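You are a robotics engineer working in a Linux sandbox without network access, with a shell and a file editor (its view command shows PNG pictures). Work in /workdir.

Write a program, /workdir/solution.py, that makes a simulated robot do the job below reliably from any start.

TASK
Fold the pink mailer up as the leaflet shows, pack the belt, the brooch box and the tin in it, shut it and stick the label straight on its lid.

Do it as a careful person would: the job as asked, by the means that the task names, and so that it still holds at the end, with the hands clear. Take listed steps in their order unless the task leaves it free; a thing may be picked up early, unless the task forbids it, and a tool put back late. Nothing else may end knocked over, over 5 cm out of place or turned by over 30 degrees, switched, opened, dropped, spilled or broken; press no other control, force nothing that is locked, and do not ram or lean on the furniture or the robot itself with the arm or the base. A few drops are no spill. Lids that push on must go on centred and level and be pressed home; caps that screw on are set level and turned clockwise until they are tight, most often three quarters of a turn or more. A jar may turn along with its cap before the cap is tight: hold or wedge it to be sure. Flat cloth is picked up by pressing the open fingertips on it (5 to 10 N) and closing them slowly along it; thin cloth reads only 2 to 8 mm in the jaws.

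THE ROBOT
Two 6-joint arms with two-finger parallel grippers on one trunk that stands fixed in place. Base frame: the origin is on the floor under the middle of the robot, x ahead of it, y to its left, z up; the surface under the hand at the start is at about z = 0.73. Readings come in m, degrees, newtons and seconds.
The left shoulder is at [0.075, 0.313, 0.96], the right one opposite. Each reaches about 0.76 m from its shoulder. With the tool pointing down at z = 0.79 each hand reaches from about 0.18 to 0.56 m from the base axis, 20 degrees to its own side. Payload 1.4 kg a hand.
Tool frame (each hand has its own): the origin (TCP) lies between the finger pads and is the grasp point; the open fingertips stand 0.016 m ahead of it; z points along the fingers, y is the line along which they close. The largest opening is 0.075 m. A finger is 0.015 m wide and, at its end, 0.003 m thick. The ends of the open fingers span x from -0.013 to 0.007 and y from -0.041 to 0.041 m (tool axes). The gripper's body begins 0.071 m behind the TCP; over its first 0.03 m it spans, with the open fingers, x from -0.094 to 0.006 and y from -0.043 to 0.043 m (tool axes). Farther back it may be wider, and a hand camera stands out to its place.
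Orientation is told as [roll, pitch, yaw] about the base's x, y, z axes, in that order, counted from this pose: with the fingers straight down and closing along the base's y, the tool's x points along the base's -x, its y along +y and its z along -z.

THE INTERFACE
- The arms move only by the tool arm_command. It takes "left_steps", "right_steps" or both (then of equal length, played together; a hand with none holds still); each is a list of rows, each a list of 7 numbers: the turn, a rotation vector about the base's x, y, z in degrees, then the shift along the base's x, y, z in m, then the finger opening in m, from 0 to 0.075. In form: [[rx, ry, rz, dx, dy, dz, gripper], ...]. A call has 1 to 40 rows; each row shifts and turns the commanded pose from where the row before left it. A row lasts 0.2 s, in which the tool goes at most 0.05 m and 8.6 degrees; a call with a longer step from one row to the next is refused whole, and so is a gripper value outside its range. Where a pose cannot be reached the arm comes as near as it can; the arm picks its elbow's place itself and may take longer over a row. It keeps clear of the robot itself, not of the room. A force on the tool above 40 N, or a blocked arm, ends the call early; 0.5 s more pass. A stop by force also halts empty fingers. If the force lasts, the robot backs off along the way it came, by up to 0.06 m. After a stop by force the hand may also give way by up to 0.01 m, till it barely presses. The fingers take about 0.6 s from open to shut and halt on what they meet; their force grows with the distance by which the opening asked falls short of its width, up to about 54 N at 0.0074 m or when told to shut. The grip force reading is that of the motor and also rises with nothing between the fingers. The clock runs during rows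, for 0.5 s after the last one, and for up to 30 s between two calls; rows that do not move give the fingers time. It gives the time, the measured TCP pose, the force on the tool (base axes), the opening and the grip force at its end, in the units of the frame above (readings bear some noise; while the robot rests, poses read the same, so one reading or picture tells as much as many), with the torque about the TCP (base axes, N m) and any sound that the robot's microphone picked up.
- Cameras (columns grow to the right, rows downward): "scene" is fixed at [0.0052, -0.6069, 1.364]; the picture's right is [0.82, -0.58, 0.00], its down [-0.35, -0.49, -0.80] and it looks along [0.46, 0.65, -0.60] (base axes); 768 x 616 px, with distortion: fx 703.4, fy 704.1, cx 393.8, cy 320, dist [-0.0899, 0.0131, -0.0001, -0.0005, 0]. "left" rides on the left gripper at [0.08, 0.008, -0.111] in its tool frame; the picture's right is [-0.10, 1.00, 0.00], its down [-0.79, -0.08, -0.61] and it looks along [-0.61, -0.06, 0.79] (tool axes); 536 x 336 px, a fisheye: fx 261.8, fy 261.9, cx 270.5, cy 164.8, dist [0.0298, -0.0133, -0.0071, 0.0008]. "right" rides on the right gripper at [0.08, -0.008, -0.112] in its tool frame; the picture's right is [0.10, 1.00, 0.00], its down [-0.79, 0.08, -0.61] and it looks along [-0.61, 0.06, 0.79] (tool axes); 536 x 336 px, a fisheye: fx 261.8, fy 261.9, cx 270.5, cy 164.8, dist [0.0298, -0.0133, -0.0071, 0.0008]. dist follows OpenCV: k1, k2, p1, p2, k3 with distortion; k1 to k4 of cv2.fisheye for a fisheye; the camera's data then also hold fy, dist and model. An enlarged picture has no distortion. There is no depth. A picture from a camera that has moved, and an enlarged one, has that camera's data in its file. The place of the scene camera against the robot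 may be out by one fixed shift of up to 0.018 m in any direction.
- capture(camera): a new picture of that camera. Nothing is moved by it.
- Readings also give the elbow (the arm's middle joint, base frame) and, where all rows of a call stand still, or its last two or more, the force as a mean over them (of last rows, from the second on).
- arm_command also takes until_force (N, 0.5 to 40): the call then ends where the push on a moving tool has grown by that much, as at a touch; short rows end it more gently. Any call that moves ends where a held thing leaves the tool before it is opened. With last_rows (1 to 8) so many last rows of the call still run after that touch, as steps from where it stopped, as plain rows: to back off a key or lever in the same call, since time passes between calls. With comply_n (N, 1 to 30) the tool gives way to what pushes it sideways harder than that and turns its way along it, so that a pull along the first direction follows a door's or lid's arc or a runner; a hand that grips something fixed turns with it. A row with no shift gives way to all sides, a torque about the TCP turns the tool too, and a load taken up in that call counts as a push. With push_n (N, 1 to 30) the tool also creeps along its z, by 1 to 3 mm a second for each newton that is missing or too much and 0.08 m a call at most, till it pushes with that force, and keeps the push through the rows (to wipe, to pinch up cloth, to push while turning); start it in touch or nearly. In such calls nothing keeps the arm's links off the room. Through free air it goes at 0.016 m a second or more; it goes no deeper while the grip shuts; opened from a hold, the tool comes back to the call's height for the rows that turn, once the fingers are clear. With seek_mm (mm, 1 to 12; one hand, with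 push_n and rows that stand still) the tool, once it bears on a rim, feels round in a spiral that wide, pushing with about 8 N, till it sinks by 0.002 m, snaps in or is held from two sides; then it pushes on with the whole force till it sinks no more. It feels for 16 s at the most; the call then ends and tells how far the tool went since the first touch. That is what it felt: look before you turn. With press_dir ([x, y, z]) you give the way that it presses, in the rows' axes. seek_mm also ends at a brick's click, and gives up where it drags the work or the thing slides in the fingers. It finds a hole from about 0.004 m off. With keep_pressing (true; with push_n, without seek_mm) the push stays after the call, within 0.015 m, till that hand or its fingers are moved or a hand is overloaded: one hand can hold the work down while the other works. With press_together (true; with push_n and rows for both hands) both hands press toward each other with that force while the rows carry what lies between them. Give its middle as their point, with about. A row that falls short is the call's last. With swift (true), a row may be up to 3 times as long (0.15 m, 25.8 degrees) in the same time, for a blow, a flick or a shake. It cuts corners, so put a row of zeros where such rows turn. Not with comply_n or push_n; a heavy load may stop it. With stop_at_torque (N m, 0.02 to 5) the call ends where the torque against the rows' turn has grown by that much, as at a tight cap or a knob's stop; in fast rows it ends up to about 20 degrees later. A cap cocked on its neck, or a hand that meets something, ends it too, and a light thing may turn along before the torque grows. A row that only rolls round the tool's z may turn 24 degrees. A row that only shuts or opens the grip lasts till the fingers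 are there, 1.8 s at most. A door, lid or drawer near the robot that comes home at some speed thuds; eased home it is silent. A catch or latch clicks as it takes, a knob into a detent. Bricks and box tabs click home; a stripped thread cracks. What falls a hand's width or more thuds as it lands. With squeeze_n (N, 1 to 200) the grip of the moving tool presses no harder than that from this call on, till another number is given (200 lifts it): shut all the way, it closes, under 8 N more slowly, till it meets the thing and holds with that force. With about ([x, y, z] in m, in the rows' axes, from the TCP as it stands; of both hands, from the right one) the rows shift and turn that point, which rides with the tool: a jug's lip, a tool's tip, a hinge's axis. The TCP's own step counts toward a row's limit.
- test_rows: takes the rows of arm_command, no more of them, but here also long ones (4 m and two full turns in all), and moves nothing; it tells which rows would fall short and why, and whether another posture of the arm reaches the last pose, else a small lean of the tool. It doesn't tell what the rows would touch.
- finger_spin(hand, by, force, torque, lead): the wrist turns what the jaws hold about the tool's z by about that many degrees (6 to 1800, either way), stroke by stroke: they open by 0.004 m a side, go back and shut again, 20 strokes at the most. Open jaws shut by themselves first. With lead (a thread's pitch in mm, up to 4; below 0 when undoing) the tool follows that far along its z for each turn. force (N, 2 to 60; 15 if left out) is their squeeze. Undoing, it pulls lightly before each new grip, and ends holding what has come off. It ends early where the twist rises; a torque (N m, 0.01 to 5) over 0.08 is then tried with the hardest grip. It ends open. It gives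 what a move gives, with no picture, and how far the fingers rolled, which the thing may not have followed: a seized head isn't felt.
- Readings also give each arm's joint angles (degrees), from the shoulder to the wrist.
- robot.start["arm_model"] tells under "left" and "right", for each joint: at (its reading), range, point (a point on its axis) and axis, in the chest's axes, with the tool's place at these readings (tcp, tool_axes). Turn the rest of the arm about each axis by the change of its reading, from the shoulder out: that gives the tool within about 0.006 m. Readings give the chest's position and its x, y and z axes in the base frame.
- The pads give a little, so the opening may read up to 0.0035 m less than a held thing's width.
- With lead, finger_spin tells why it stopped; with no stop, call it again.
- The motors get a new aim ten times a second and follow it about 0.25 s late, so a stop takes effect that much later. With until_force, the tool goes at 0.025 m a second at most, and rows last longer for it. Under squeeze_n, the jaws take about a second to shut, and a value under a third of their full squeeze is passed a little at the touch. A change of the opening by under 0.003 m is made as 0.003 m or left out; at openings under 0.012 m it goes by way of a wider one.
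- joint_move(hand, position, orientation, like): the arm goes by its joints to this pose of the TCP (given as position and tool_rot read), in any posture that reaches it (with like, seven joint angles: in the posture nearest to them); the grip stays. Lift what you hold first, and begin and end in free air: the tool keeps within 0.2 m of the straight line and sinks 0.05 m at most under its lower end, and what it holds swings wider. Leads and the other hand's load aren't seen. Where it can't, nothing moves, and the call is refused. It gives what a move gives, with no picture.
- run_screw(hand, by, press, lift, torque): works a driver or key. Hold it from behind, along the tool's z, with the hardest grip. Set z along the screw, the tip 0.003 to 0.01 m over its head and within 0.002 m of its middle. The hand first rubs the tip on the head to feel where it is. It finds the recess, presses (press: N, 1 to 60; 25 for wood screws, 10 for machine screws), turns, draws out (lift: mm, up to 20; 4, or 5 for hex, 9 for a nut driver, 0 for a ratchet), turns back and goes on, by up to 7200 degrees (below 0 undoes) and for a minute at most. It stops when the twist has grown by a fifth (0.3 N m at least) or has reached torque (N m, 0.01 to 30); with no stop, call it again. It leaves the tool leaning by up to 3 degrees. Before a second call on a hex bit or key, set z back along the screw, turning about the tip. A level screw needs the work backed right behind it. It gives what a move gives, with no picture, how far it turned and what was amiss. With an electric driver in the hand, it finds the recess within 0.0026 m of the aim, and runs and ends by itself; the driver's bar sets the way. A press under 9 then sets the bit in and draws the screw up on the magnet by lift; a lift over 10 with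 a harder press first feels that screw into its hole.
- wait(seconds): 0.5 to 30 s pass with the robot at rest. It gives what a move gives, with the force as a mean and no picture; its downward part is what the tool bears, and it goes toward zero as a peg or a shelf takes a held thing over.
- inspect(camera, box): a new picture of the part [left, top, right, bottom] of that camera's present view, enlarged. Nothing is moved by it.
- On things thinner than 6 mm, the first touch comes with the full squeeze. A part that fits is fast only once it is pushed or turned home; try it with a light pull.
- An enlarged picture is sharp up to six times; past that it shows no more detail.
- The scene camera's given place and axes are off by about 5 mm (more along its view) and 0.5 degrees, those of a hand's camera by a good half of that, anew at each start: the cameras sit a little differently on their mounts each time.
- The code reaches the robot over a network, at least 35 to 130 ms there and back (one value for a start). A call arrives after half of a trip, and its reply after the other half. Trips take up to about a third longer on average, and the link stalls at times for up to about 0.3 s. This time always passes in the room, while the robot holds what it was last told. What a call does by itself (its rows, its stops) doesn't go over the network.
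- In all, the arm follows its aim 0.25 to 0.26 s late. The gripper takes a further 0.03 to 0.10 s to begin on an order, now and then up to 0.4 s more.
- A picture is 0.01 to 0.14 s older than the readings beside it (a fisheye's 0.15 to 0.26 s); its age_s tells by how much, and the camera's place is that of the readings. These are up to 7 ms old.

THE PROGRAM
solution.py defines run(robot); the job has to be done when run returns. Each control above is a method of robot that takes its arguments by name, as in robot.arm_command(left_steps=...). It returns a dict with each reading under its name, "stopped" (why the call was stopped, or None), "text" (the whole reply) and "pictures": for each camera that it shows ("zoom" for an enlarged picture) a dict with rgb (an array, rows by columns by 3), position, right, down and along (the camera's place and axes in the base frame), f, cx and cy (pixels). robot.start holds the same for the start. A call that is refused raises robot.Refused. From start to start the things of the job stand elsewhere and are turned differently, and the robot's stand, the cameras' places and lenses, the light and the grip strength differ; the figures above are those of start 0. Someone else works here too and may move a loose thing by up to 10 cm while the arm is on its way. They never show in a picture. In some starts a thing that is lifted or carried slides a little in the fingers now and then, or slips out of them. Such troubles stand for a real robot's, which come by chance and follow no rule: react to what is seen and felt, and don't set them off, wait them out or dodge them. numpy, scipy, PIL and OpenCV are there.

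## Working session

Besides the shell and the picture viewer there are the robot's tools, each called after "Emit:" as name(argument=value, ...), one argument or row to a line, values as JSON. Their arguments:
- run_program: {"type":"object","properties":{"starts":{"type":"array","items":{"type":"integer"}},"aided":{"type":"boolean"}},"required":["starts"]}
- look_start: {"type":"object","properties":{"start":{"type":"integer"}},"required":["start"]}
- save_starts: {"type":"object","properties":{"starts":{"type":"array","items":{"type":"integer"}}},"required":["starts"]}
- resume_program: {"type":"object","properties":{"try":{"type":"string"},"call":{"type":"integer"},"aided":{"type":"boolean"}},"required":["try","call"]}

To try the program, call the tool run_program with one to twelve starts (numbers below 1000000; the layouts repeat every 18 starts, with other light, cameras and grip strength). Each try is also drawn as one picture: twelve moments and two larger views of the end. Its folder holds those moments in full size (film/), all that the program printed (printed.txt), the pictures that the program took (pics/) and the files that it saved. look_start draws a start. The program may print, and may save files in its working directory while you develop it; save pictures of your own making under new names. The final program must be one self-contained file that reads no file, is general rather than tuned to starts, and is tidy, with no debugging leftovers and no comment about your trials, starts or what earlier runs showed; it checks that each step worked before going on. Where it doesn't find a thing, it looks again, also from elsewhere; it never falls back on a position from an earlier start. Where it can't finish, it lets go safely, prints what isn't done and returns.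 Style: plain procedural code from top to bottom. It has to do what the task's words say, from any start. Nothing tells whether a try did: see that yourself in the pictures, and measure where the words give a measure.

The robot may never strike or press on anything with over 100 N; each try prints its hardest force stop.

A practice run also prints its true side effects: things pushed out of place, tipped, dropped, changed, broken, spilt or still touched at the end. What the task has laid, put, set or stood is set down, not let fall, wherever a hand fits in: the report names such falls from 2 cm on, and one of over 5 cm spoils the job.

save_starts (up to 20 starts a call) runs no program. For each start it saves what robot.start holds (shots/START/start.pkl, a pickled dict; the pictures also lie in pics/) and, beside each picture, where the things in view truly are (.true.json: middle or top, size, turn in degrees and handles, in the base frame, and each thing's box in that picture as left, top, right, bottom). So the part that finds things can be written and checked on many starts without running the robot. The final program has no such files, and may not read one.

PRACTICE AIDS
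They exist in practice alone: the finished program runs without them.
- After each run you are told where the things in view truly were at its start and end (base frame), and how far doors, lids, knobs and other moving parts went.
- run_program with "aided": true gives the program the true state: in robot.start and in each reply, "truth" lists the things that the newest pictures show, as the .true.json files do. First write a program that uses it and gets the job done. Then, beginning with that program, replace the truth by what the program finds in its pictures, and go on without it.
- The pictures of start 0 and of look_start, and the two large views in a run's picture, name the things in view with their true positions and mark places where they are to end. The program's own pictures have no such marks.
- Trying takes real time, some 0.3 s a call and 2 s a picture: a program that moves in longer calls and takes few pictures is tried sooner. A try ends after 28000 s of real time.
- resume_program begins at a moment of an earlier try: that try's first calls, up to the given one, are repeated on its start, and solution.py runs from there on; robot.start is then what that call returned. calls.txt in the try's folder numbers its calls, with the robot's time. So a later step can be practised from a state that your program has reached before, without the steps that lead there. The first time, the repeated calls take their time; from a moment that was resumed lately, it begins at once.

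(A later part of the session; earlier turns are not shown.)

```bash
cd /workdir; cat src/75_fold.py
```

```text
# ---------------------------------------------------------------- the front and back walls

def pry_path(x, side):
    """One finger stands on the base, the other on the table just outside the wall's rim; they shut, and the hand rocks."""
    rim, outward = on_mailer(x, -114.7, 0), along_mailer(0, -1, 0)
    R = axes(-cos(2.3) * UP - sin(2.3) * outward, side * cross(outward, UP))
    heel = -int(np.sign(outward @ R[:, 1]))

    def at(lift=0.0, gap=75.0, down=0.0, lean=0.0, share=1.0, angle=0.0, **more):
        way = pose(rim - 71 * outward + (CARD + lift) * UP, turn(angle * cross(outward, UP)) @ R, gap,
                   -down * UP - lean * outward, heel)
        return dict(way, finger=heel * share, **more)

    return [at(25), at(5), at(down=16, share=0.3), at(0, 71, 16, 4, 0.3, shut=55),
            *(at(0, 71 - a / 12, 18 + a / 4, 4, 1, a, shut=55) for a in np.arange(0, 25, 4.0))]


def pry(hand, path):
    """Bend a flat panel up far enough for a finger to get under it."""
    enter(hand, path)
    move({hand: path[1]}, speed=8)
    settle(hand)
    land(hand, path[2])
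    move({hand: path[3]}, speed=2, rest=4, squeeze_n=12)
    move({hand: path[4:]}, spin=3)
    snap(hand); show(hand, f"pried {read_gap(hand):.1f}")  #dev
    way = shifted(path[-1], shut=75)
    ARM[hand]["way_out"] = []
    move({hand: [way, way, slack(way), slack(way, 8), shifted(path[0], 18 * UP)]}, speed=8, push=6, squeeze_n=200)


def front_pries():
    return [pry_path(x, side) for x in (35, -35) for side in (1, -1)]


def front_sweep(x, tilt, swing, side, start):
    """A finger's pad takes the front wall by its rim and carries it over."""
    R = slanted(tilt, 90 + swing, 90 * side)
    finger = int(np.sign(R[:, 1] @ along_mailer(0, -1, 0)))

    def at(angle, away=0.0, inward=0.0, onward=0.0):
        out, ahead = along_mailer(0, -cos(angle), sin(angle)), along_mailer(0, sin(angle), cos(angle))
        rim = on_mailer(x, -54, CARD / 2) + 60.7 * out - CARD / 2 * ahead
        beyond = along_mailer(0, sin(tilt), -cos(tilt)) if angle < 90 - tilt else -out
        depth = min(np.interp(angle, (9, 45), (9.5, 16)), ((rim - MAILER["place"])[2] - 2) / cos(tilt))
        return pose(rim + depth * beyond + along_mailer(0, -away, 0),
                    slanted(tilt + np.interp(angle, (90, 140), (0, 14)), 90 + swing, 90 * side),
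                    np.interp(angle, (60, 100), (75, 30)), onward * ahead - inward * out, finger)

    bite = np.interp(start, (20, 45), (5, 0))
    return [shifted(at(start, 12), 25 * UP), at(start, 12), at(start, 1), at(start, 0, bite),
            *(at(a, 0, np.interp(a, (20, 45), (4, 0)), 2.5) for a in (*np.arange(start + 6, 143, 8), 148))]


def front_sweeps(hand, start):
    s = SIDE[hand]
    return (front_sweep(s * x, tilt, s * swing, side, start) for tilt in (25, 20, 16) for x in (25, -25, 50, -50)
            for swing in (0, 15) for side in (1, -1))


def raise_front_wall():
    """One hand pries the wall up and then carries it over, while the other one holds the base."""
    start, hands = float(fold("front wall")), HANDS[::-1]
    options = [[work(hand, front_pries())] * (start < 5)
               + [work(hand, front_sweeps(hand, max(start, 9)), presses(other(hand), (0, 30), 18))] for hand in hands]
    supported, toll = ([(-35, -127, 0), (35, -127, 0)], 150) if start < 5 else (BASE_CORNERS, 900)
    place, yaw, number = find_place(options, supported, toll)
    hand = hands[number]
    if not is_here(place, yaw):
        drag(place, yaw)
    elif start < 5:
        pry(hand, roomiest(hand, front_pries()))
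        MAILER["folds"]["front wall"] = 9.0
    else:
        sweep_front_wall(hand, best_path(options[number][-1]))


def sweep_front_wall(hand, path):
    x = in_mailer(path[0]["p"])[0]
    enter(hand, path)
    hold(other(hand), [(x, 30), (0.5 * x, 30), (-0.3 * x, 30)], path[::3] + path[-1:], [{"front wall": a} for a in (90, 120, 142)], 18, (0,))
    move({hand: path[1]}, speed=5)
    settle(hand)
    move({hand: path[2:4]}, speed=3, push=2)
    snap(hand); show(hand, "touch", path[0]["finger"])  #dev
    follow(hand, path[4:], on_mailer(0, -54, CARD / 2), along_mailer(-1, 0, 0), 4)
    pause(5)
    closeup(); show(hand, "swept", path[0]["finger"])  #dev
    back = [way for way in path[::-1] if in_mailer(contact(way))[1] > -75]
    release(hand, back + [shifted(back[-1], 45 * UP)])
    MAILER["folds"]["front wall"] = 82.0


def back_sweep(s, pitches, swings, last_reach, start):
    """The shut fingers slide flat past the lid's wing, under its far end, and carry it and the back wall over."""
    def at(angle, x, force=0.7):
        r = np.interp(angle, (0, 30, 120, 138), (186 + swings[0] / 6, 188, 178, last_reach))
        pitch, swing = (np.interp(angle, (50, 130), values) for values in (pitches, swings))
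        return pose(on_mailer(s * x, 54 + r * cos(angle), max(6, r * sin(angle))),
                    tool((-s * cos(pitch) * cos(swing), cos(pitch) * sin(swing), -sin(pitch)), (-s * sin(swing), -cos(swing), 0)),
                    0, force * along_mailer(0, -sin(angle), cos(angle)))

    begin = max(0, start - 14)
    angles = [a for a in (*range(10, 131, 10), 138) if a > begin]
    return [shifted(at(begin, 95, 0), 30 * UP if start < 20 else along_mailer(50 * s, 0, 0)), at(begin, 95, 0), at(begin, 54, 0),
            *(at(a, np.interp(a, (0, 30), (54, 45))) for a in angles), at(142, 45, 2), at(146, 45, 3)]


def back_sweeps(hand, start):
    return (back_sweep(SIDE[hand], (pitch, last[0]), (swing, last[1]), reach, start) for reach in (85, 105)
            for pitch in (30, 26, 34) for swing in (15, 20, 24) for last in ((55, 0), (50, 15), (65, 15)))


def back_work(hand, start):
    return work(hand, back_sweeps(hand, start), presses(other(hand), (-160 * SIDE[hand], 0), 16))


def tip_up(hand, angle, path):
    """The other hand, which has pinched a wall, tips the mailer up on this hand's side while this one goes along a path."""
    s, holder = SIDE[hand], other(hand)
    grip, tip, pivot = slack(ARM[holder]["aim"]), turn(angle * along_mailer(0, -s, 0)), on_mailer(-s * 88, 0, 0)
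    move({holder: [grip, dict(grip, p=pivot + tip @ (grip["p"] - pivot), R=tip @ grip["R"])]}, spin=2.5)
    closeup(); show(holder, "rocked")  #dev
    move({hand: path}, speed=8, rest=0)


def raise_back_wall():
    """One hand tips the blank by its front wall; the other one gets under the lid and carries the back wall over by it."""
    start = fold("back wall") + 0.6 * fold("lid")
    flat = bool(start < 15)
    options = [front_holds([other(hand)]) * flat + [back_work(hand, start)] for hand in HANDS]
    place, yaw, number = find_place(options, BASE_CORNERS, 20 if flat else 900)
    hand = HANDS[number]
    if flat or not is_here(place, yaw):
        able = hands_for_front()
        if not able:
            return drag(place, yaw)
        if hold_front([other(hand)] if other(hand) in able else able, place, yaw) == hand or not flat:
            return
    sweep_back_wall(hand, best_path(back_work(hand, start)), start < 30)


def sweep_back_wall(hand, path, unbroken):
    """The lid's weight and the crease's spring are too much for a hold on a side flap, until the crease has been broken."""
    holder, s = other(hand), SIDE[other(hand)]
    angles = np.array([angle_of(*(in_mailer(way["p"])[1:] - (54, 0))) for way in path])
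    enter(hand, path)
    if unbroken:
        first, grip = [way for way, angle in zip(path, angles) if angle < 95], ARM[holder]["aim"]
        move({hand: path[1]}, speed=6)
        settle(hand)
        if ARM[holder]["way_out"]:
            tip_up(hand, 12, path[2])
            move({holder: grip}, spin=2)
            release(holder)
        hold(holder, [(0, -10), (30 * s, -10)], first[::3] + first[-1:], [{"back wall": a, "lid": 6} for a in (70, 86)], 16)
        move({hand: path[2]}, speed=4, rest=0)
        move({hand: first[3:]}, speed=10)
        closeup(); show(hand, "first")  #dev
        move({hand: [slack(way) for way in first[:4:-1]]}, speed=12)
        release(holder)
        MAILER["folds"]["back wall"] = 45.0
    rest = path[6:] if unbroken else path[1:]
    hold(holder, [(s * x, y) for x, y in ((170, 0), (150, 0), (160, -15), (185, -10))], rest[::3] + rest[-1:],
         [{"back wall": a} for a in (70, 90, 110, 125, 140, 150)], 16, (60, 45))
    move({hand: rest}, speed=10)
    pause(5)
    closeup(); show(hand, "swept")  #dev
    back = [way for way, angle in zip(path[2:], angles[2:]) if angle > 62][::-1]
    release(hand, back + [shifted(back[-1], along_mailer(-70 * s, 0, 20))])
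    MAILER["folds"].update({"back wall": 80.0, "lid": 0.0})


# ---------------------------------------------------------------- the ears and the sides

def ear_approaches(hand):
    """Roughly how a hand comes to its ears."""
    s = SIDE[hand]
    for tilt in (45, 34):
        back, front = slanted(tilt, 90 + 120 * s, 105 * s), slanted(34, 90 + 60 * s, 120 * s)
        yield [pose(on_mailer(s * x, y, z), R) for x, y, z, R in ((151, 76, 28, back), (125, 74, 10, back), (125, -72, 12, front))]


def roll_works(hand):
    """Rolling a side and locking it, beside the other hand that holds the mailer."""
    holding = on_back_ear(91, CARD, force=-10 * UP) if hand == "left" else astride("left", 16, 10)
    return [work(hand, [[astride(hand, 18)] * 3], [holding]), work(hand, roll_paths(hand))]


def ear_is_in(name):
    return fold(name) > 78


def ears(hand):
    return [f"{hand} {end} ear" for end in ("front", "back")]


def ears_are_in(hand):
    return all(map(ear_is_in, ears(hand)))


def fold_ears(hand):
    """A hand folds the ears on its own side, while the other one holds the front wall."""
    works = front_holds() + [work(hand, ear_approaches(hand))] + (roll_works(hand) if hand == "left" else [])
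    if hold_front(HANDS if hands_for_front() == [hand] else [other(hand)], *find_place([works])[:2]) == hand:
        return
    bear(other(hand), 10)
    look("back wall")
    for name, y in zip(ears(hand), (-64, 64)):
        if not ear_is_in(name):
            fold_flap(hand, name, (85 * SIDE[hand], y), 160, (1.6, 1.0), 40)


def on_back_ear(wall, gap, **more):
    point = vec(84, 54, CARD / 2) + 28 * vec(0, cos(wall), sin(wall)) + 21 * vec(0, -sin(wall), cos(wall))
    return dict(pose(on_mailer(*point), slanted(wall - 46, 90), gap), **more)


def back_ear_path(wall, gap):
    way = on_back_ear(wall, gap)
    return [shifted(way, 45 * UP - 20 * way["R"][:, 2]), way]


def lean_back_wall(angle):
    """The right hand, which has pinched its back ear, sets the back wall by it and bears down."""
    move({"right": [on_back_ear(a, CARD, shut=0) for a in np.linspace(fold("back wall"), angle, 4)]}, spin=3, rest=0)
    ARM["right"]["way_out"] = back_ear_path(angle, 30)[::-1]
    MAILER["folds"]["back wall"] = angle
    bear("right", 10)


def side_panels(hand):
    return [f"{hand} {part}" for part in ("outer wall", "wall top", "inner wall")]


def side_is_locked(hand):
    outer, top, inner = map(fold, side_panels(hand))
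    return outer > 82 and outer + top + inner > 255


def astride(hand, z, force=0.0, x=84.5, gap=10.0, **more):
    """The fingers on both faces of a side wall, and the palm's edge over its top. An open hand leans away from the other."""
    R = turn(along_mailer(0, SIDE[hand] * (gap - 10) / 6, 0)) @ slanted(48, 90)
    return dict(pose(on_mailer(SIDE[hand] * x, 32, z), R, gap, -force * UP), **more)


def roll_path(hand, forward_tilt, inward_tilt):
    """The outer finger lifts the side flap; the inner one rolls its end over and down."""
    s = SIDE[hand]
    crease = vec(88 * s, 0, CARD / 2)

    def ray(angle):
        return vec(s * cos(angle), 0, sin(angle))

    def way(point, push, angle, force, gap=0.0):
        R = (turn(np.interp(angle, (20, 135, 195, 240), (inward_tilt, 23, 20, 3)) * along_mailer(0, s, 0))
             @ slanted(np.interp(angle, (90, 220), (forward_tilt, 48)), 90))
        point = point - push * (CARD / 2 + np.abs(along_mailer(*push) @ R) @ (4.5, 1.5, 0))
        return pose(on_mailer(*point), R, gap, force * along_mailer(*push), s)

    def lift(angle, r, force=0.8):
        return way(crease + r * ray(angle), ray(angle + 90), angle, force)

    def roll(bend):
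        point = crease + 61.5 * UP + 7 * ray(90 + bend / 2) + 38 * ray(90 + bend) + np.interp(bend, (0, 120), (0, 28)) * Y_AXIS
        return way(point, ray(180 + bend), 90 + bend, 1.5, 94 + np.interp(bend, (90, 140), (12, 0)) - s * point[0])

    return [shifted(lift(14, 158, 0), 15 * UP), lift(14, 148, 0), lift(14, 116, 0),
            *(lift(a, np.interp(a, (20, 90), (116, 100))) for a in (22, 32, 43, 54, 66, 78, 90)),
            *(way(vec(s * x, y, z), ray(180), angle, force) for x, y, z, angle, force in
              ((80, 5, 95, 105, 2), (70, 9, 92, 120, 2.5), (58, 12, 89, 135, 2), (47, 15, 87, 150, 1.5))),
            *(roll(bend) for bend in range(75, 136, 15)), astride(hand, 22, 0, 79, 28)]


def roll_paths(hand):
    return (roll_path(hand, a, b) for a in (35, 25, 45, 15) for b in (30, 20, 40))


def roll_side(hand):
    """The holding hand tips the mailer so that a finger gets under the side flap, which is then rolled over the ears."""
    holder = other(hand)
    path = roomiest(hand, roll_paths(hand), [folded({"lid": 0}, side_panels(hand))])
    grip = ARM[holder]["aim"]
    enter(hand, path)
    tip_up(hand, 13, path[1:3])
    move({holder: [slack(grip), grip], hand: path[3]}, spin=2)
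    move({hand: path[4:16]}, speed=7, rest=0)
    STATE["heard"] = ""
    ARM[hand]["way_out"] = [astride(hand, z, 0, 80, 30) for z in (10, 20, 45, 80)]
    move({hand: path[16:]}, speed=5, squeeze_n=6)
    MAILER["folds"].update(zip(side_panels(hand), (90.0, 70.0, 100.0)))
    closeup(); show(hand, f"rolled {read_gap(hand):.1f}", SIDE[hand])  #dev


def has_clicked():
    return "click" in STATE["heard"]


def on_wall_top(hand, force, *place, **more):
    """Astride a side wall, and pressing with the palm's edge."""
    way = astride(hand, 12, force, *place, **more)
    return dict(way, torque=cross(-90 * way["R"][:, 2], way["force"]) / 1000)


def press_side(hand):
    """Press on the wall's top, while the fingers squeeze so lightly that the inner wall can slide."""
    move({hand: ARM[hand]["aim"]}, rest=3, squeeze_n=4)
    for force, squeeze in ((13, 4), (19, 4), (23, 2)):
        if not has_clicked():
            move({hand: on_wall_top(hand, force, shut=0)}, speed=3, push=3, rest=3, squeeze_n=squeeze)
            show(hand, f"lock {force} {read_gap(hand):.1f} F{STATE['reply'][hand + '_wrist_force'][2]:.0f} {STATE['heard']}")  #dev


def change_walls(weight, to_front):
    """The ear of a wall that leans props up the side's top. The left hand clamps the ears while the right one rights that wall."""
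    move({"left": astride("left", 17, weight, shut=0)}, speed=3, rest=3, squeeze_n=200)
    release("right")
    MAILER["folds"]["front wall" if to_front else "back wall"] = 82.0
    pinch("right", roomiest("right", (path[:2] for path in front_pinches("right", MAILER["place"], MAILER["yaw"], 82)), [])
          if to_front else back_ear_path(82, 34))
    move({"left": ARM["left"]["aim"]}, rest=3, squeeze_n=12)
    if to_front:
        set_front_upright("right", 91)
        bear("right", 10)
    else:
        lean_back_wall(87.0)
    closeup(); show("right", "changed")  #dev


def lock_side(hand):
    """Squeeze the double wall shut, low down, and press on its top till the tabs click into their slots."""
    for number in range(6):
        for weight in (0, 3, 6, 9):
            move({hand: astride(hand, 16, weight, 79, 28)}, speed=4)
            if in_mailer(true_pose(hand)[0])[2] < 18.5:
                break
        move({hand: astride(hand, 17, weight, shut=0)}, speed=3, rest=4, squeeze_n=200)
        show(hand, f"squeezed {weight} {read_gap(hand):.1f} {STATE['heard']}")  #dev
        if read_gap(hand) < 11:
            press_side(hand)
            if hand == "left" and not has_clicked() and number != 2:
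                change_walls(weight, number % 3 == 0)
                press_side(hand)
        move({hand: on_wall_top(hand, 19, shut=0)}, speed=3, rest=0, squeeze_n=4)
        move({hand: on_wall_top(hand, 23, 83, 18)}, speed=3, rest=3, squeeze_n=200)
        closeup(); show(hand, f"pressed F{STATE['reply'][hand + '_wrist_force'][2]:.0f} {STATE['heard']}")  #dev
        move({hand: astride(hand, 16, 0, 83, 18)}, speed=3, rest=0)
        if has_clicked():
            STATE["locked"] = STATE["locked"] + [*ears(hand), hand + " inner wall"]
            MAILER["folds"].update(dict.fromkeys(side_panels(hand) + ears(hand) + ["front wall", "back wall"], 90.0))
            return
    raise Failed(f"the {hand} side's tabs did not click")


def fold_left_side():
    if not ears_are_in("left"):
        return fold_ears("left")
    if make_room(roll_works("left"), 400):
        return
    pinch("right", back_ear_path(fold("back wall"), 34))
    # The side flap only passes the lid's wing if the back wall leans out a little.
    lean_back_wall(85.0)
    look(*ears("left"))
    roll_side("left")
    lean_back_wall(88.0)
    lock_side("left")


def hold_left_side():
    way = astride("left", 16, gap=30)
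    enter("left", [shifted(way, 64 * UP), way])
    settle("left")
    move({"left": way}, speed=10)
    move({"left": astride("left", 16, shut=0)}, rest=3, squeeze_n=200)
    if not 6 < read_gap("left") < 13:
        raise Failed("the left hand did not get hold of its side wall")
    ARM["left"]["holding"] = True


def fold_right_side():
    hold_left_side()
    slide("left", *find_place([roll_works("right")])[:2])
    bear("left", 10)
    look()
    roll_side("right")
    lock_side("right")
    release("right")
    go_home("right")
    slide("left", *find_place([[lid_work(), put_work(), shut_work(), label_work()]], toll=20)[:2])
```

```bash
cd /workdir; cat src/20_motion.py; cat src/99_run.py
```

```text
# ---------------------------------------------------------------- moving the arms
# Paths are planned for the true fingertips. The commands differ from them by the calibrated
# errors of the joints, by what the soft joints need to push with a given force, and by their friction.

ARM = {}
# Rows: the joints' offsets, their sag for each N m, and the shift and turn of the camera on its mount.
USUAL_ERRORS = np.array([[0] * 6, [0, 0.06, 0.07, 0.45, 0.4, 0], [0] * 6], float)
ERROR_SPREAD = np.array([[2] * 6, [0, 0.03, 0.05, 0.2, 0.2, 0], [3, 3, 3, 0.3, 0.3, 0.3]])
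FLEX = vec(0.06, 0.06, 0.07, 0.45, 0.4, 0.4)             # degrees a N m by which the links give, unseen by the motors
FRICTION = vec(0.2, 0.45, 0.4, 0.35, 0.25, 0.25)       # degrees by which a joint trails its command
# By how much a command may lead each joint, the fingertips, and these beyond 4 mm a newton, before the arm counts as blocked.
MOST_LAG = vec(7.5, 7.5, 7.5, 11, 11, 11, 112, 38)


def start_arms(robot):
    STATE.update({"robot": robot, "reply": robot.start, "heard": "", "at work on": (), "drags": 0, "caution": 0, "locked": []})
    for hand in HANDS:
        ARM[hand] = dict(zip(("offset", "sag", "mount"), USUAL_ERRORS), way_out=[])
        (p, R), (eye, camera_axes) = read_pose(hand), given_pose(robot.start["pictures"][hand])
        ARM[hand]["camera"] = (R.T @ (eye - p), R.T @ camera_axes)
        restart_arm(hand, 1000 * robot.start[hand + "_finger_gap"])


def pose(p, R, gap=0.0, force=(0, 0, 0), finger=0):
    """A waypoint. With finger +1 or -1, p is the end of that finger's pad instead of the middle."""
    return dict(p=np.asarray(p, float) - finger * gap / 2 * R[..., 1], R=R, gap=float(gap),
                force=np.asarray(force, float), torque=np.zeros(3), finger=finger)


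def contact(way):
    return way["p"] + np.asarray(way["finger"] * way["gap"] / 2)[..., None] * way["R"][..., 1]


def read_pose(hand):
    reply = STATE["reply"]
    R = Rotation.from_euler("xyz", reply[hand + "_tool_rot"], degrees=True).as_matrix() @ TOOL_DOWN
    return 1000 * vec(*reply[hand + "_position"]) + TIP * R[:, 2], R


def given_pose(picture):
    """The place and axes of a camera as its picture tells them."""
    u, _, v = np.linalg.svd(np.array([picture["right"], picture["down"], picture["along"]]).T)
    return 1000 * np.array(picture["position"]), u @ v


def read_joints(hand):
    return inverse(hand, *read_pose(hand))[0]


def joint_error(hand, q, load=0.0):
    """By how much the joints truly stand off their readings, while they push with these torques."""
    return ARM[hand]["offset"] + ARM[hand]["sag"] * gravity_torque(hand, q) - FLEX * load


def true_pose(hand):
    q = read_joints(hand)
    return forward(hand, q + joint_error(hand, q, ARM[hand]["load"]))[:2]


def read_gap(hand):
    return 1000 * STATE["reply"][hand + "_finger_gap"]


def restart_arm(hand, gap, load=0.0):
    """After a stop the arm is commanded to about where it reads, or read while it still bore a load."""
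    q = read_joints(hand)
    ARM[hand].update(command=forward(hand, q + FLEX * load)[:2], q=q, drift=np.zeros(6), trim=np.zeros(6), load=0.0, exact=False)
    ARM[hand]["aim"] = pose(*true_pose(hand), min(gap, 75))


def between(a, b, t):
    w = {k: a[k] + t * (b[k] - a[k]) for k in ("p", "gap", "force", "torque", "finger")}
    return {**b, **w, "R": turn(t * rotvec(b["R"] @ a["R"].T)) @ a["R"]}


def push_torque(hand, q, way):
    """The joints' torques for a waypoint's force; less if the arm would lag so far as to count as blocked."""
    wrench = np.concatenate([np.degrees(way["force"]) / 1000, way["torque"]], -1)
    slopes = jacobian(hand, q, contact(way))
    torque = (wrench[..., None] * slopes).sum(-2)
    lag = torque / STIFFNESS
    tip_lag = np.linalg.norm(slopes[..., :3, :] @ lag[..., None], axis=-2)
    lags = np.concatenate([np.abs(lag), tip_lag, tip_lag - 4 * np.sqrt(dot(way["force"], way["force"]))], -1)
    return torque / np.maximum(1, (lags / MOST_LAG).max(-1, keepdims=True))


def as_commanded(hand, way):
    """The pose that the robot is told for a waypoint, which is the one that its own guard looks at."""
    q = inverse(hand, way["p"], way["R"])[0]
    torque = push_torque(hand, q, way)
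    p, R = forward(hand, q - joint_error(hand, q, torque) + torque / STIFFNESS)[:2]
    return {**way, "p": p, "R": R}


def row_to(hand, way):
    """The row of arm_command that takes a hand to a waypoint close by."""
    arm = ARM[hand]
    q, margin = inverse(hand, way["p"], way["R"])
    if margin < 0:
        raise TurnedDown(f"a place is out of the {hand} arm's reach")
    torque = push_torque(hand, q, way)
    q = q - joint_error(hand, q, torque)
    arm["drift"] = np.clip(arm["drift"] + (q - arm["q"]) / 0.25, -1, 1)
    arm["trim"] = arm["trim"] * np.exp(-np.abs(q - arm["q"]) / 3)
    p, R = forward(hand, q + torque / STIFFNESS + FRICTION * arm["drift"] + arm["trim"])[:2]
    p0, R0 = arm["command"]
    shift = (p - TIP * R[:, 2]) - (p0 - TIP * R0[:, 2])
    arm.update(command=(p, R), aim=way, q=q, load=torque)
    return [*rotvec(R @ R0.T), *(shift / 1000), float(np.clip(way.get("shut", way["gap"]), 0, 75)) / 1000]


def play(ways, **options):
    """Play as many waypoints, a row each, as fit in one call. Gives how many were passed, and any reason to stop."""
    before = {hand: dict(ARM[hand]) for hand in ways[0]}
    steps, numbers = {hand + "_steps": [] for hand in before}, []
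    try:
        for number, way in enumerate(ways):
            if len(numbers) > 35:
                break
            rows = [row_to(hand, way[hand]) for hand in before]
            count = int(max(max(np.linalg.norm(r[:3]) / 8.4, np.linalg.norm(r[3:6]) / 0.048) for r in rows)) + 1
            numbers += [number] * count
            for step, r in zip(steps.values(), rows):
                step += [[float(v) / count for v in r[:6]] + [r[6]]] * count
        verdict = STATE["robot"].test_rows(**steps)["text"]
        if "fall short" in verdict:
            STATE["caution"] += 7
            raise TurnedDown("the arms cannot make a move: " + verdict)
    except Failed:
        ARM.update(before)
        raise
    STATE["reply"] = STATE["robot"].arm_command(**steps, **options)
    STATE["heard"] += STATE["reply"].get("heard") or ""
    stop = STATE["reply"]["stopped"]
    row = re.search(r"row (\d+)", stop or "")
    return numbers[int(row[1]) - 1] if row else numbers[-1] + 1, stop


def spaced(paths, speed, spin, push):
    """The hands' waypoints for each row, at so many mm, degrees and newtons a row."""
    paths = {hand: [ARM[hand]["aim"]] + (path if isinstance(path, list) else [path]) for hand, path in paths.items()}
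    longest = max(map(len, paths.values()))
    paths = {hand: path + path[-1:] * (longest - len(path)) for hand, path in paths.items()}
    ways = []
    for i in range(1, longest):
        count = max(max(np.linalg.norm(path[i]["p"] - path[i - 1]["p"]) / speed,
                        np.linalg.norm(rotvec(path[i]["R"] @ path[i - 1]["R"].T)) / spin,
                        np.linalg.norm(path[i]["force"] - path[i - 1]["force"]) / push,
                        abs(path[i]["gap"] - path[i - 1]["gap"]) / 25) for path in paths.values())
        count = max(1, int(np.ceil(count - 1e-6)))
        ways += [{hand: between(path[i - 1], path[i], (k + 1) / count) for hand, path in paths.items()}
                 for k in range(count)]
    return ways


def move(paths, speed=20.0, spin=6.0, push=4.0, rest=1, patience=2, **options):
    """Lead one hand or both through waypoints. A stop slackens both arms; they go on gently, so many times."""
    ways = spaced(paths, speed, spin, push)
    ways += ways[-1:] * rest
    while ways:
        passed, stop = play(ways, **options)
        ways = ways[passed:]
        if stop:
            note("STOP", stop[:70])  #dev
            aims = {hand: ARM[hand]["aim"] for hand in HANDS}
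            for hand, aim in aims.items():
                restart_arm(hand, aim["gap"], ARM[hand]["load"] * (hand not in stop))
                ARM[hand]["aim"]["shut"] = aim.get("shut", aim["gap"])
            patience -= 1
            if patience < 0:
                raise Failed("an arm was stopped: " + stop)
            ways = [{**aims, **way} for way in ways]
            ways = spaced(ways[0] if ways else aims, 3, 2, 1.5) + ways[1:]


def jump(hand, way):
    """Go by the joints to a pose in free air; this also tells the robot the exact command."""
    q = inverse(hand, way["p"], way["R"])[0]
    q = q - joint_error(hand, q)
    p, R = forward(hand, q)[:2]
    STATE["reply"] = STATE["robot"].joint_move(
        hand=hand, position=[float(v) for v in (p - TIP * R[:, 2]) / 1000],
        orientation=[float(v) for v in Rotation.from_matrix(R @ TOOL_DOWN).as_euler("xyz", degrees=True)],
        like=[float(v) for v in np.insert(q, 2, 0)])
    ARM[hand].update(command=(p, R), aim=dict(way, gap=ARM[hand]["aim"]["gap"]), q=q, drift=np.zeros(6), trim=np.zeros(6),
                     exact=True)


def settle(hand, tolerance=1.0):
    """In free air, nudge the joints until the fingertips are where they are meant to be."""
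    for nudges in range(4):
        arm = ARM[hand]
        lag = arm["q"] - read_joints(hand)
        slope = jacobian(hand, arm["q"])[:3]
        if np.linalg.norm(slope @ lag) < tolerance:
            break
        if nudges and np.linalg.norm(slope @ lag) > 12:
            raise Failed(f"something is in the {hand} hand's way")
        large = np.linalg.norm(slope * lag, axis=0) > tolerance / 2
        arm["trim"] = arm["trim"] + np.where(large & (lag * arm["drift"] > 0), lag, 0)
        arm["drift"] = np.where(large, np.sign(lag), arm["drift"])
        move({hand: arm["aim"]}, rest=0)
    note("settle", hand, nudges, jacobian(hand, arm["q"])[:3] @ (arm["q"] - read_joints(hand)))  #dev


# ---------------------------------------------------------------- the job

def repeat(step, is_done, panels, tries):
    """Work at a step, look at what came of it, and go on till it is done."""
    STATE.update(drags=0, caution=0)
    for _ in range(tries):
        if is_done():
            return
        attempt(step)
        if not attempt(withdraw):
            withdraw()
        look(*panels)
    if not is_done():
        raise Failed("it did not work in several tries")


def get_ready():
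    """finding the things"""
    calibrate()
    survey()


def do_front_wall():
    """folding the front wall"""
    repeat(raise_front_wall, lambda: fold("front wall") > 77, ["front wall"], 8)


def do_back_wall():
    """folding the back wall"""
    repeat(raise_back_wall, lambda: fold("back wall") > 70, ["front wall", "back wall", "lid"], 7)


def do_right_ears():
    """folding the right ears"""
    repeat(lambda: fold_ears("right"), lambda: ears_are_in("right"), ["front wall", "back wall", *ears("right")], 5)


def do_left_ears():
    """folding the left ears"""
    repeat(lambda: fold_ears("left"), lambda: ears_are_in("left"), ["front wall", "back wall", *ears("left")], 5)


def do_left_side():
    """rolling and locking the left side"""
    repeat(fold_left_side, lambda: side_is_locked("left"), ["back wall", "left back ear", *side_panels("left")], 5)


def do_right_side():
    """rolling and locking the right side"""
    repeat(fold_right_side, lambda: side_is_locked("right"), side_panels("right"), 4)


def do_packing():
    """packing the belt, the brooch box and the tin"""
    for name in GOODS:
        if not attempt(repeat, lambda: pack(name), lambda: is_packed(name), ["lid"], 6) and not is_inside(THINGS[name]["foot"]):
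            raise Failed(f"the {name} is not in the mailer")
    withdraw()


def do_left_flaps():
    """folding the tuck flap and the lid's left wing"""
    repeat(fold_tuck_and_left_wing, lambda: tuck_is_folded() and wing_is_folded("left"), ["lid", "tuck", "left lid wing"], 5)


def do_right_wing():
    """folding the lid's right wing"""
    repeat(fold_right_wing, lambda: wing_is_folded("right"), ["lid", "tuck", "right lid wing"], 5)


def do_lid():
    """shutting the lid"""
    repeat(shut_lid, lid_is_shut, ["lid", "tuck"], 5)


def do_label():
    """sticking the label on"""
    repeat(stick_label, label_is_on, [], 4)


STEPS = [get_ready, do_front_wall, do_back_wall, do_right_ears, do_left_ears, do_left_side, do_right_side, do_packing,
         do_left_flaps, do_right_wing, do_lid, do_label]


def run(robot):
    start_arms(robot)
    for number, step in enumerate(STEPS):
        if not attempt(step):
            print("Not done:", "; ".join(rest.__doc__ for rest in STEPS[number:]))
            break
    else:
        print("The mailer is folded, packed, shut and labelled.")
    attempt(withdraw)
```

```bash
cd /workdir; cat src/30_model.py
```

```text
# ---------------------------------------------------------------- the mailer as hinged panels

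CARD = 3.0
TABLE = 730.0
MAILER = dict(place=vec(380, -60, TABLE), yaw=-90.0, folds={})


def circle(x, y, radius, first, last, count):
    return [(x + radius * cos(a), y + radius * sin(a)) for a in np.linspace(first, last, count)]


def mirror(points, sx=1, sy=1):
    """Mirrored points, still anticlockwise."""
    return [(sx * x, sy * y) for x, y in points][::sx * sy]


def edge_samples(lines, step=4):
    """Points (x, y, dx, dy) about a step apart along the lines."""
    samples = []
    for line in lines:
        for a, b in zip(np.array(line[:-1], float), np.array(line[1:], float)):
            count = max(1, round(np.linalg.norm(b - a) / step))
            samples += [[*(a + (b - a) * (i + 0.5) / count), *unit(b - a)] for i in range(count)]
    return np.array(samples).reshape(-1, 4)


def blank_panels():
    """Each panel's parent, crease, outline and cut edges on the flat blank."""
    panels = {}

    def add(name, parent, crease, outline, cuts):
        panels[name] = dict(parent=parent, crease=vec(*crease, 0), outline=np.array(outline, float),
                            out=np.sign(vec(*crease, 0)), cuts=edge_samples(cuts), hull=ConvexHull(outline).equations,
                            rim=edge_samples([outline + outline[:1]] * ("wall top" not in name), 8))

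    slot = [(79.3, 16.8), (79.3, 39.5), (84.3, 39.5), (84.3, 16.8), (79.3, 16.8)]
    rim = [(-85, -114.7), *circle(0, -114.7, 11, 180, 0, 7), (85, -114.7)]
    tuck = [(72.5, 218.5), *circle(52, 253, 20.5, 0, 90, 5)]
    tuck += mirror(tuck, -1)
    ear = [(85, 57), (130.5, 57), (134.3, 61.5), (134.3, 96.8), (109.5, 111.2), (85, 112.4)]
    wing = [(77.5, 117.5), (85, 118.7), (96.7, 124.4), (109.5, 135.4), (120.3, 148.7), (128.6, 162), (128.6, 194),
            (77.5, 212.4)]
    outer = [(88, -55.3), (149.5, -55.3), (149.5, 55.3), (88, 55.3)]
    inner = [(156.5, -51), (214.5, -48.2), (214.5, 48.2), (156.5, 51)]
    add("base", None, (0, 0), [(-88, -54), (88, -54), (88, 54), (-88, 54)],
        [mirror(slot, sx, sy) for sx in (1, -1) for sy in (1, -1)])
    add("front wall", "base", (0, -54), [(-85, -54), *rim, (85, -54)], [rim])
    add("back wall", "base", (0, 54), [(85, 54), (85, 115), (-85, 115), (-85, 54)], [])
    add("lid", "back wall", (0, 115), [(77.5, 115), (77.5, 218.5), (-77.5, 218.5), (-77.5, 115)], [])
    add("tuck", "lid", (0, 218.5), tuck, [tuck])
    for side, s in SIDE.items():
        add(side + " front ear", "front wall", (85 * s, 0), mirror(ear, s, -1), [mirror(ear, s, -1)])
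        add(side + " back ear", "back wall", (85 * s, 0), mirror(ear, s), [mirror(ear, s)])
        add(side + " lid wing", "lid", (77.5 * s, 0), mirror(wing, s), [mirror(wing, s)])
        add(side + " outer wall", "base", (88 * s, 0), mirror(outer, s),
            [mirror([(95, -55.3), outer[1]], s, sy) for sy in (1, -1)])
        add(side + " wall top", side + " outer wall", (149.5 * s, 0),
            mirror([(149.5, -51), inner[0], inner[3], (149.5, 51)], s), [])
        add(side + " inner wall", side + " wall top", (156.5 * s, 0), mirror(inner, s),
            [mirror(inner[:2] + [(214.5, -39)], s, sy) for sy in (1, -1)] + [mirror([(214.5, -16), (214.5, 16)], s)])
    return panels


PANELS = blank_panels()
# Which points of the panels' rims lie on cut edges rather than on creases.
IS_CUT = np.concatenate([np.linalg.norm(panel["rim"][:, None] * (1, 1, 5, 5) - np.vstack([panel["cuts"] * (1, 1, 5, 5), [0] * 4]), axis=2).min(1) < 3
                         for panel in PANELS.values()])


def panel_frames(mailer):
    """For each panel (R, t): a point of the flat blank's middle plane lies at R @ point + t."""
    frames = {"base": (turn(mailer["yaw"] * UP), mailer["place"] + CARD / 2 * UP)}
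    for name, panel in PANELS.items():
        if panel["parent"]:
            R0, t0 = frames[panel["parent"]]
            R = turn(cross(panel["out"], UP) * mailer["folds"].get(name, 0))
            frames[name] = (R0 @ R, t0 + R0 @ (panel["crease"] - R @ panel["crease"]))
    return frames


def within(outline, points):
    a, b = outline, np.roll(outline, -1, 0)
    x, y = points[:, :1], points[:, 1:2]
    crossing = x < (b[:, 0] - a[:, 0]) * (y - a[:, 1]) / (b[:, 1] - a[:, 1] + 1e-9) + a[:, 0]
    return (((a[:, 1] > y) != (b[:, 1] > y)) & crossing).sum(1) % 2 == 1


def first_hit(frames, eye, points):
    """Where the rays from the eye first meet card: 1 at the points themselves, infinite if nowhere."""
    nearest = np.full(len(points), np.inf)
    for name, (R, t) in frames.items():
        e, q = (eye - t) @ R, (points - t) @ R
        along = (np.sign(e[2]) * CARD / 2 - e[2]) / (q[:, 2] - e[2] + 1e-9)
        met = (along > 0) & within(PANELS[name]["outline"], e + along[:, None] * (q - e))
        nearest = np.where(met, np.minimum(along, nearest), nearest)
    return nearest


def on_mailer(*point):
    return MAILER["place"] + along_mailer(*point)


def along_mailer(*direction):
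    return turn(MAILER["yaw"] * UP) @ vec(*direction)


def in_mailer(point):
    return (point - MAILER["place"]) @ turn(MAILER["yaw"] * UP)


def fold(name):
    return MAILER["folds"].get(name, 0.0)


def folded(changes=(), without=()):
    """The panels' frames as they are, or as they would be with some folds changed."""
    frames = panel_frames({**MAILER, "folds": {**MAILER["folds"], **dict(changes)}})
    return {name: frame for name, frame in frames.items() if name not in without}


def on_panel(name, x, y):
    """Where a point of the flat blank now is, in the mailer's frame."""
    R, t = folded()[name]
    return in_mailer(R @ vec(x, y, 0) + t)


def panel_axes(name, changes=()):
    """Where the flat blank's X, Y and Z now point on a panel, in the mailer's frame."""
    return (turn(-MAILER["yaw"] * UP) @ folded(changes)[name][0]).T


# ---------------------------------------------------------------- room for the hands

def gripper_balls():
    """Rows (x, y, z, radius, finger) that roughly fill the shut gripper, from its fingertips."""
    balls = []
    for z, half in ((-3, 1.6), (-10, 2.3), (-19, 3.4), (-30, 5), (-42, 7.5), (-55, 10.5), (-70, 13.5)):
        far = np.interp(-z, (0, 51, 71), (-6, -55, -94))
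        for x in np.linspace(6 - half, far + half, 2 + int((6 - far) / 18)):
            balls += [(x, s * half, z, half, s) for s in (1, -1)]
    balls += [(x, y, -102, 17, 0) for x in (-9, -33, -56, -79) for y in (-27, 0, 27)]
    balls += [(-ROLL_OFFSET, 0, z, 36, 0) for z in (-130, -155, -182)]
    balls += [(x, 0, -140, 12, 0) for x in (5, 30, 55)] + [(84, 0, -135, 24, 0)]
    return np.array(balls)


GRIPPER = gripper_balls()
# Balls along the arm, as mixtures of the shoulder, the elbow, the wrist and the wrist's centre.
LINK_BALLS = np.array([(0, 0, 0.5, 0.5), *((0, t, 1 - t, 0) for t in np.linspace(0, 1, 6)), (0.2, 0.8, 0, 0), (0.4, 0.6, 0, 0)])
RADII = np.r_[GRIPPER[:, 3], 46, [46] * len(LINK_BALLS)]
# The room that each ball should keep from the card, which the fingertips are meant to touch.
CARD_ROOM = np.r_[np.minimum(-0.22 * GRIPPER[:, 2] - 3, 18), [18] * (1 + len(LINK_BALLS))]
# Boxes are (middle, axes, half size).
BODY = [(vec(0, 0, 823), np.eye(3), vec(152, 480, 23)), *((vec(60, y, 900), np.eye(3), vec(55, 55, 70)) for y in (300, -300))]
ROOM = {}


def arm_balls(hand, way):
    """Middles of the balls round the gripper, the wrist and the arm."""
    local = GRIPPER[:, :3] + np.multiply.outer(way["gap"], GRIPPER[:, 4:] * (0, 0.5, 0))
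    _, _, joint_axes, joints = forward(hand, inverse(hand, way["p"], way["R"])[0])
    motor = joints[..., 4:5, :] - 64 * SIDE[hand] * joint_axes[..., 4:5, :]
    links = LINK_BALLS @ joints[..., 1:5, :]
    return np.concatenate([way["p"][..., None, :] + local @ way["R"].swapaxes(-1, -2), motor, links], -2)


def box_gaps(points, boxes):
    """How far points keep from the nearest box; below zero inside one."""
    beyond = (np.abs((points - middle) @ R) - half for middle, R, half in boxes)
    return np.min([np.linalg.norm(np.maximum(b, 0), axis=-1) + np.minimum(b.max(-1), 0) for b in beyond], 0)


def hand_gaps(balls, others):
    squares = dot(balls, balls) + dot(others, others)[:, 0] - 2 * balls @ others.T
    return (np.sqrt(np.abs(squares)) - RADII).min(-1) - RADII


def card_gaps(balls, frames):
    least = balls[..., 2] - MAILER["place"][2]
    for name, (R, t) in frames.items():
        hull, local = PANELS[name]["hull"], (balls - t) @ R
        aside = np.maximum((local[..., :2] @ hull[:, :2].T + hull[:, 2]).max(-1), 0)
        least = np.minimum(least, np.hypot(aside, local[..., 2]) - CARD / 2)
    return least - RADII


def other(hand):
    return HANDS[1 - HANDS.index(hand)]


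def room_gaps(hand, way, beside):
    """For each ball, how far it keeps from the robot, the things about and the other hand's poses beside it."""
    order = as_commanded(hand, way)
    balls, told = arm_balls(hand, way), arm_balls(hand, order)
    gaps = [box_gaps(balls, BODY) - RADII, 1.5 * (box_gaps(told, BODY) - RADII - 15 - STATE["caution"])]
    for name, box in ROOM.items():
        gaps.append(box_gaps(balls, [box]) - RADII + (20 - CARD_ROOM) * (name in STATE["at work on"]))
    for theirs in beside:
        gaps += [hand_gaps(balls, arm_balls(other(hand), theirs)) + 0.8 * CARD_ROOM - 4,
                 hand_gaps(told, arm_balls(other(hand), as_commanded(other(hand), theirs))) - 4 - STATE["caution"]]
    return np.min(gaps, 0)


def crowding(hand, way, shapes, beside=None):
    """How short of room a pose is, or each of an array of them; infinite if it cannot be taken."""
    order = as_commanded(hand, way)
    joints = np.minimum(inverse(hand, way["p"], way["R"])[1], inverse(hand, order["p"], order["R"])[1])
    short = 20 - room_gaps(hand, way, [ARM[other(hand)]["aim"]] if beside is None else beside)
    balls = arm_balls(hand, way)
    for frames in shapes:
        short = np.maximum(short, CARD_ROOM - card_gaps(balls, frames))
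    short = np.maximum(np.concatenate([short, 24 - 2 * joints[..., None]], -1), 0)
    return np.where(short.max(-1) < 18, short.max(-1) ** 2 + 0.2 * (short ** 2).sum(-1), np.inf)


def stacked(ways):
    """Waypoints, or waypoints of arrays, as one waypoint of arrays."""
    return {key: np.array([way[key] for way in ways]) for key in ("p", "R", "gap", "force", "torque", "finger")}


def least_crowded(hand, paths, shapes=None, beside=None):
    """(cost, path) of the first of several paths with enough room, or else of the one with the most."""
    best = (np.inf, None)
    for path in paths:
        cost = crowding(hand, stacked(path), [folded()] if shapes is None else shapes, beside).max()
        if cost < best[0]:
            best = (cost, path)
        if cost < 40:
            break
    return best


def roomiest(hand, paths, shapes=None, beside=None):
    cost, path = least_crowded(hand, paths, shapes, beside)
    note("room", hand, cost)  #dev
    if path is None:
        raise Failed(f"there is no room for the {hand} hand to work")
    return path


def home(hand, gap=75.0):
    return pose(vec(250, -380 * SIDE[hand], 940), TOOL_DOWN, gap)


def clearance(hand, way, bulk=0.0):
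    """How far an arm keeps from everything, with a thing of some bulk at its fingertips."""
    gaps = np.minimum(card_gaps(arm_balls(hand, way), folded()), room_gaps(hand, way, [ARM[other(hand)]["aim"]]))
    return (gaps - bulk * (CARD_ROOM < 0)).min(-1)


def free_ways(hand, goal, bulk):
    """Ways through free air to a pose: the straight one in the joints if it is clear, and then detours. They go slowly close to things."""
    start = ARM[hand]["aim"]
    (first, _), (last, margin), (away, _) = (inverse(hand, w["p"], w["R"]) for w in (start, goal, home(hand)))
    if margin < 0:
        raise Failed(f"a place is out of the {hand} arm's reach")
    ends = [(w["p"], min(clearance(hand, w, bulk), 25) - 3) for w in (start, goal)]
    chance, limits = np.random.default_rng(0), (JOINT_LOW + 3, JOINT_HIGH - 3)
    for number in range(400):
        pull = min(0.3 + number / 16, 1)
        leads = [inverse(hand, w["p"] + pull * (chance.uniform(0, 70) * UP - chance.uniform(0, 90) * w["R"][:, 2]), w["R"])[0]
                 for w in (start, goal)]
        vias = [q + pull * chance.uniform(0, 1) * (away - q) * (1, 1, 1, 1, 1, chance.uniform(0, 1))
                + pull * chance.normal(0, 8, 6) for q in leads]
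        vias = [leads[0], *vias, leads[1]] if number % 2 == 0 else leads
        vias = [np.clip(q, *(np.clip(end + joint_error(hand, q), *limits) for end in limits)) for q in vias if number]
        corners = [first, *vias, last]
        joints = np.vstack([np.linspace(a, b, int(np.abs((b - a) / vec(4, 4, 4, 7, 7, 8)).max()) + 2)[1:]
                            for a, b in zip(corners[:-1], corners[1:])])
        p, R = forward(hand, joints)[:2]
        gain, enough = (0.15, 22) if number < 100 else (0.05, 22 - number / 35)
        needed = np.minimum(enough, np.minimum(*(c + gain * np.linalg.norm(p - end, axis=1) for end, c in ends)))
        needed -= max(0, number - 200) / 30
        gaps = np.interp(np.linspace(0, 1, len(p) + 1)[1:], (0.4, 0.7), (start["gap"], goal["gap"]))
        room = clearance(hand, dict(pose(p, R), gap=gaps), bulk)
        if (room > needed).all():
            ways = [dict(goal, p=a, R=b, gap=c) for a, b, c in zip(p, R, gaps)]
            rows = np.where(np.minimum(room, np.r_[room[1:], room[-1]]) < 16, 3, 1)
            yield [between(a, b, (k + 1) / count) for a, b, count in zip([slack(start), *ways], ways, rows) for k in range(count)]


def travel(hand, goal, rest=1, bulk=0.0):
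    """Go through free air to a pose. Where the robot turns a way down, other ones are tried."""
    trouble, caution = Failed(f"there is no free way for the {hand} arm"), STATE["caution"]
    for skipped in (0, 1, 4, 9, 16):
        ways = next(islice(free_ways(hand, goal, bulk), skipped, None), None)
        if ways is None:
            break
        # The robot's guard reckons with the opening that the fingers have when a call begins.
        closing = sum(way["gap"] > goal["gap"] + 1 for way in ways) + 1 if ARM[hand]["aim"]["gap"] > goal["gap"] + 15 else 0
        try:
            for part, rows in ((ways[:closing], 0), (ways[closing:], rest)):
                if part:
                    move({hand: part}, speed=45, spin=8.3, rest=rows, patience=0)
            return
        except TurnedDown as reason:
            note("STOP turned down", str(reason)[:150])  #dev
            trouble, STATE["caution"] = reason, caution + 7
    raise trouble


# ---------------------------------------------------------------- how to hold the hand along a stroke

def all_stances():
    """Tool axes in the mailer's frame, about 15 degrees apart, from straight down to nearly level."""
    stances = []
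    for tilt, step in ((0, 360), (12, 45), (23, 30), (34, 15), (45, 15), (56, 15), (66, 15)):
        for heading in range(0, 360, step):
            lean = turn(tilt * cross(vec(cos(heading), sin(heading), 0), UP))
            stances += [lean @ turn(spin * UP) @ TOOL_DOWN for spin in range(0, 360, 15)]
    return np.array(stances)


STANCES = all_stances()
CAMERA_SIDE, JAW_LINE, POINTING = STANCES.transpose(2, 0, 1)


def knot(point, push=(0, 0, 0), folds=(), force=(0, 0, 0), gap=0.0, finger=0, only=True, panel=None):
    """A place, in the mailer's frame, where a fingertip touches a panel while it pushes one way."""
    return dict(point=vec(*point), push=vec(*push), shapes=[folded(f) for f in (folds if isinstance(folds, list) else [folds])],
                force=vec(*force), gap=gap, finger=finger, only=np.broadcast_to(only, len(STANCES)), panel=panel)


def overlap(hand, k, way):
    """How far the fingers would reach through the panel that their tip is to push."""
    (R, t), hull = k["shapes"][0][k["panel"]], PANELS[k["panel"]]["hull"]
    local = (arm_balls(hand, way) - t) @ R
    aside = (local[..., :2] @ hull[:, :2].T + hull[:, 2]).max(-1)
    depth = np.sign(along_mailer(*k["push"]) @ R[:, 2]) * local[..., 2] + CARD / 2
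    return np.maximum(np.minimum(depth, 3 - aside) + RADII, 0)[..., np.flatnonzero(GRIPPER[:, 4])].max(-1)


def knot_pose(k, stance):
    """The fingertip stands back from the card by what it measures that way."""
    back = np.abs(k["push"] @ STANCES[stance]) @ (4.5, 1.5 if k["finger"] else 3.0, 0)
    return pose(MAILER["place"] + (k["point"] - back[..., None] * k["push"]) @ turn(MAILER["yaw"] * UP).T,
                turn(MAILER["yaw"] * UP) @ STANCES[stance], k["gap"], along_mailer(*k["force"]), k["finger"])


def knot_costs(hand, k, beside=None):
    """The stances that can be taken at a knot, how short of room they are, and their joint angles."""
    stances = np.flatnonzero(k["only"])
    way = knot_pose(k, stances)
    q, margin = inverse(hand, way["p"], way["R"])
    stances, q = stances[margin > 3], q[margin > 3]
    way = knot_pose(k, stances)
    cost = crowding(hand, way, k["shapes"], beside) + (4 * overlap(hand, k, way) ** 2 if k["panel"] else 0)
    best = np.argsort(cost)[:min(500, np.isfinite(cost).sum())]
    return stances[best], cost[best], q[best]


def plan(hand, knots, beside=None):
    """Waypoints through the knots, with the hand turned so that it has room and turns little."""
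    layers = []
    for k in knots:
        stances, cost, q = knot_costs(hand, k, beside)
        before = None
        if layers and len(stances):
            last, total, last_q, _ = layers[-1]
            cosines = (STANCES[stances].reshape(-1, 9) @ STANCES[last].reshape(-1, 9).T - 1) / 2
            swing = np.degrees(np.arccos(np.clip(cosines, -1, 1)))
            steps = total + np.where((swing < 25) & (np.abs(q[:, None] - last_q).max(2) < 45), 0.1 * swing ** 2, np.inf)
            before, cost = steps.argmin(1), cost + steps.min(1)
        if not np.isfinite(cost).any():
            note("no plan at", len(layers), k["point"], len(stances))  #dev
            raise Failed(f"there is no room for the {hand} hand to work")
        layers.append((stances, cost, q, before))
    ways, choice = [], layers[-1][1].argmin()
    note("plan", hand, layers[-1][1].min())  #dev
    for k, (stances, _, _, before) in zip(knots[::-1], layers[::-1]):
        ways.insert(0, knot_pose(k, stances[choice]))
        choice = None if before is None else before[choice]
    return ways
```

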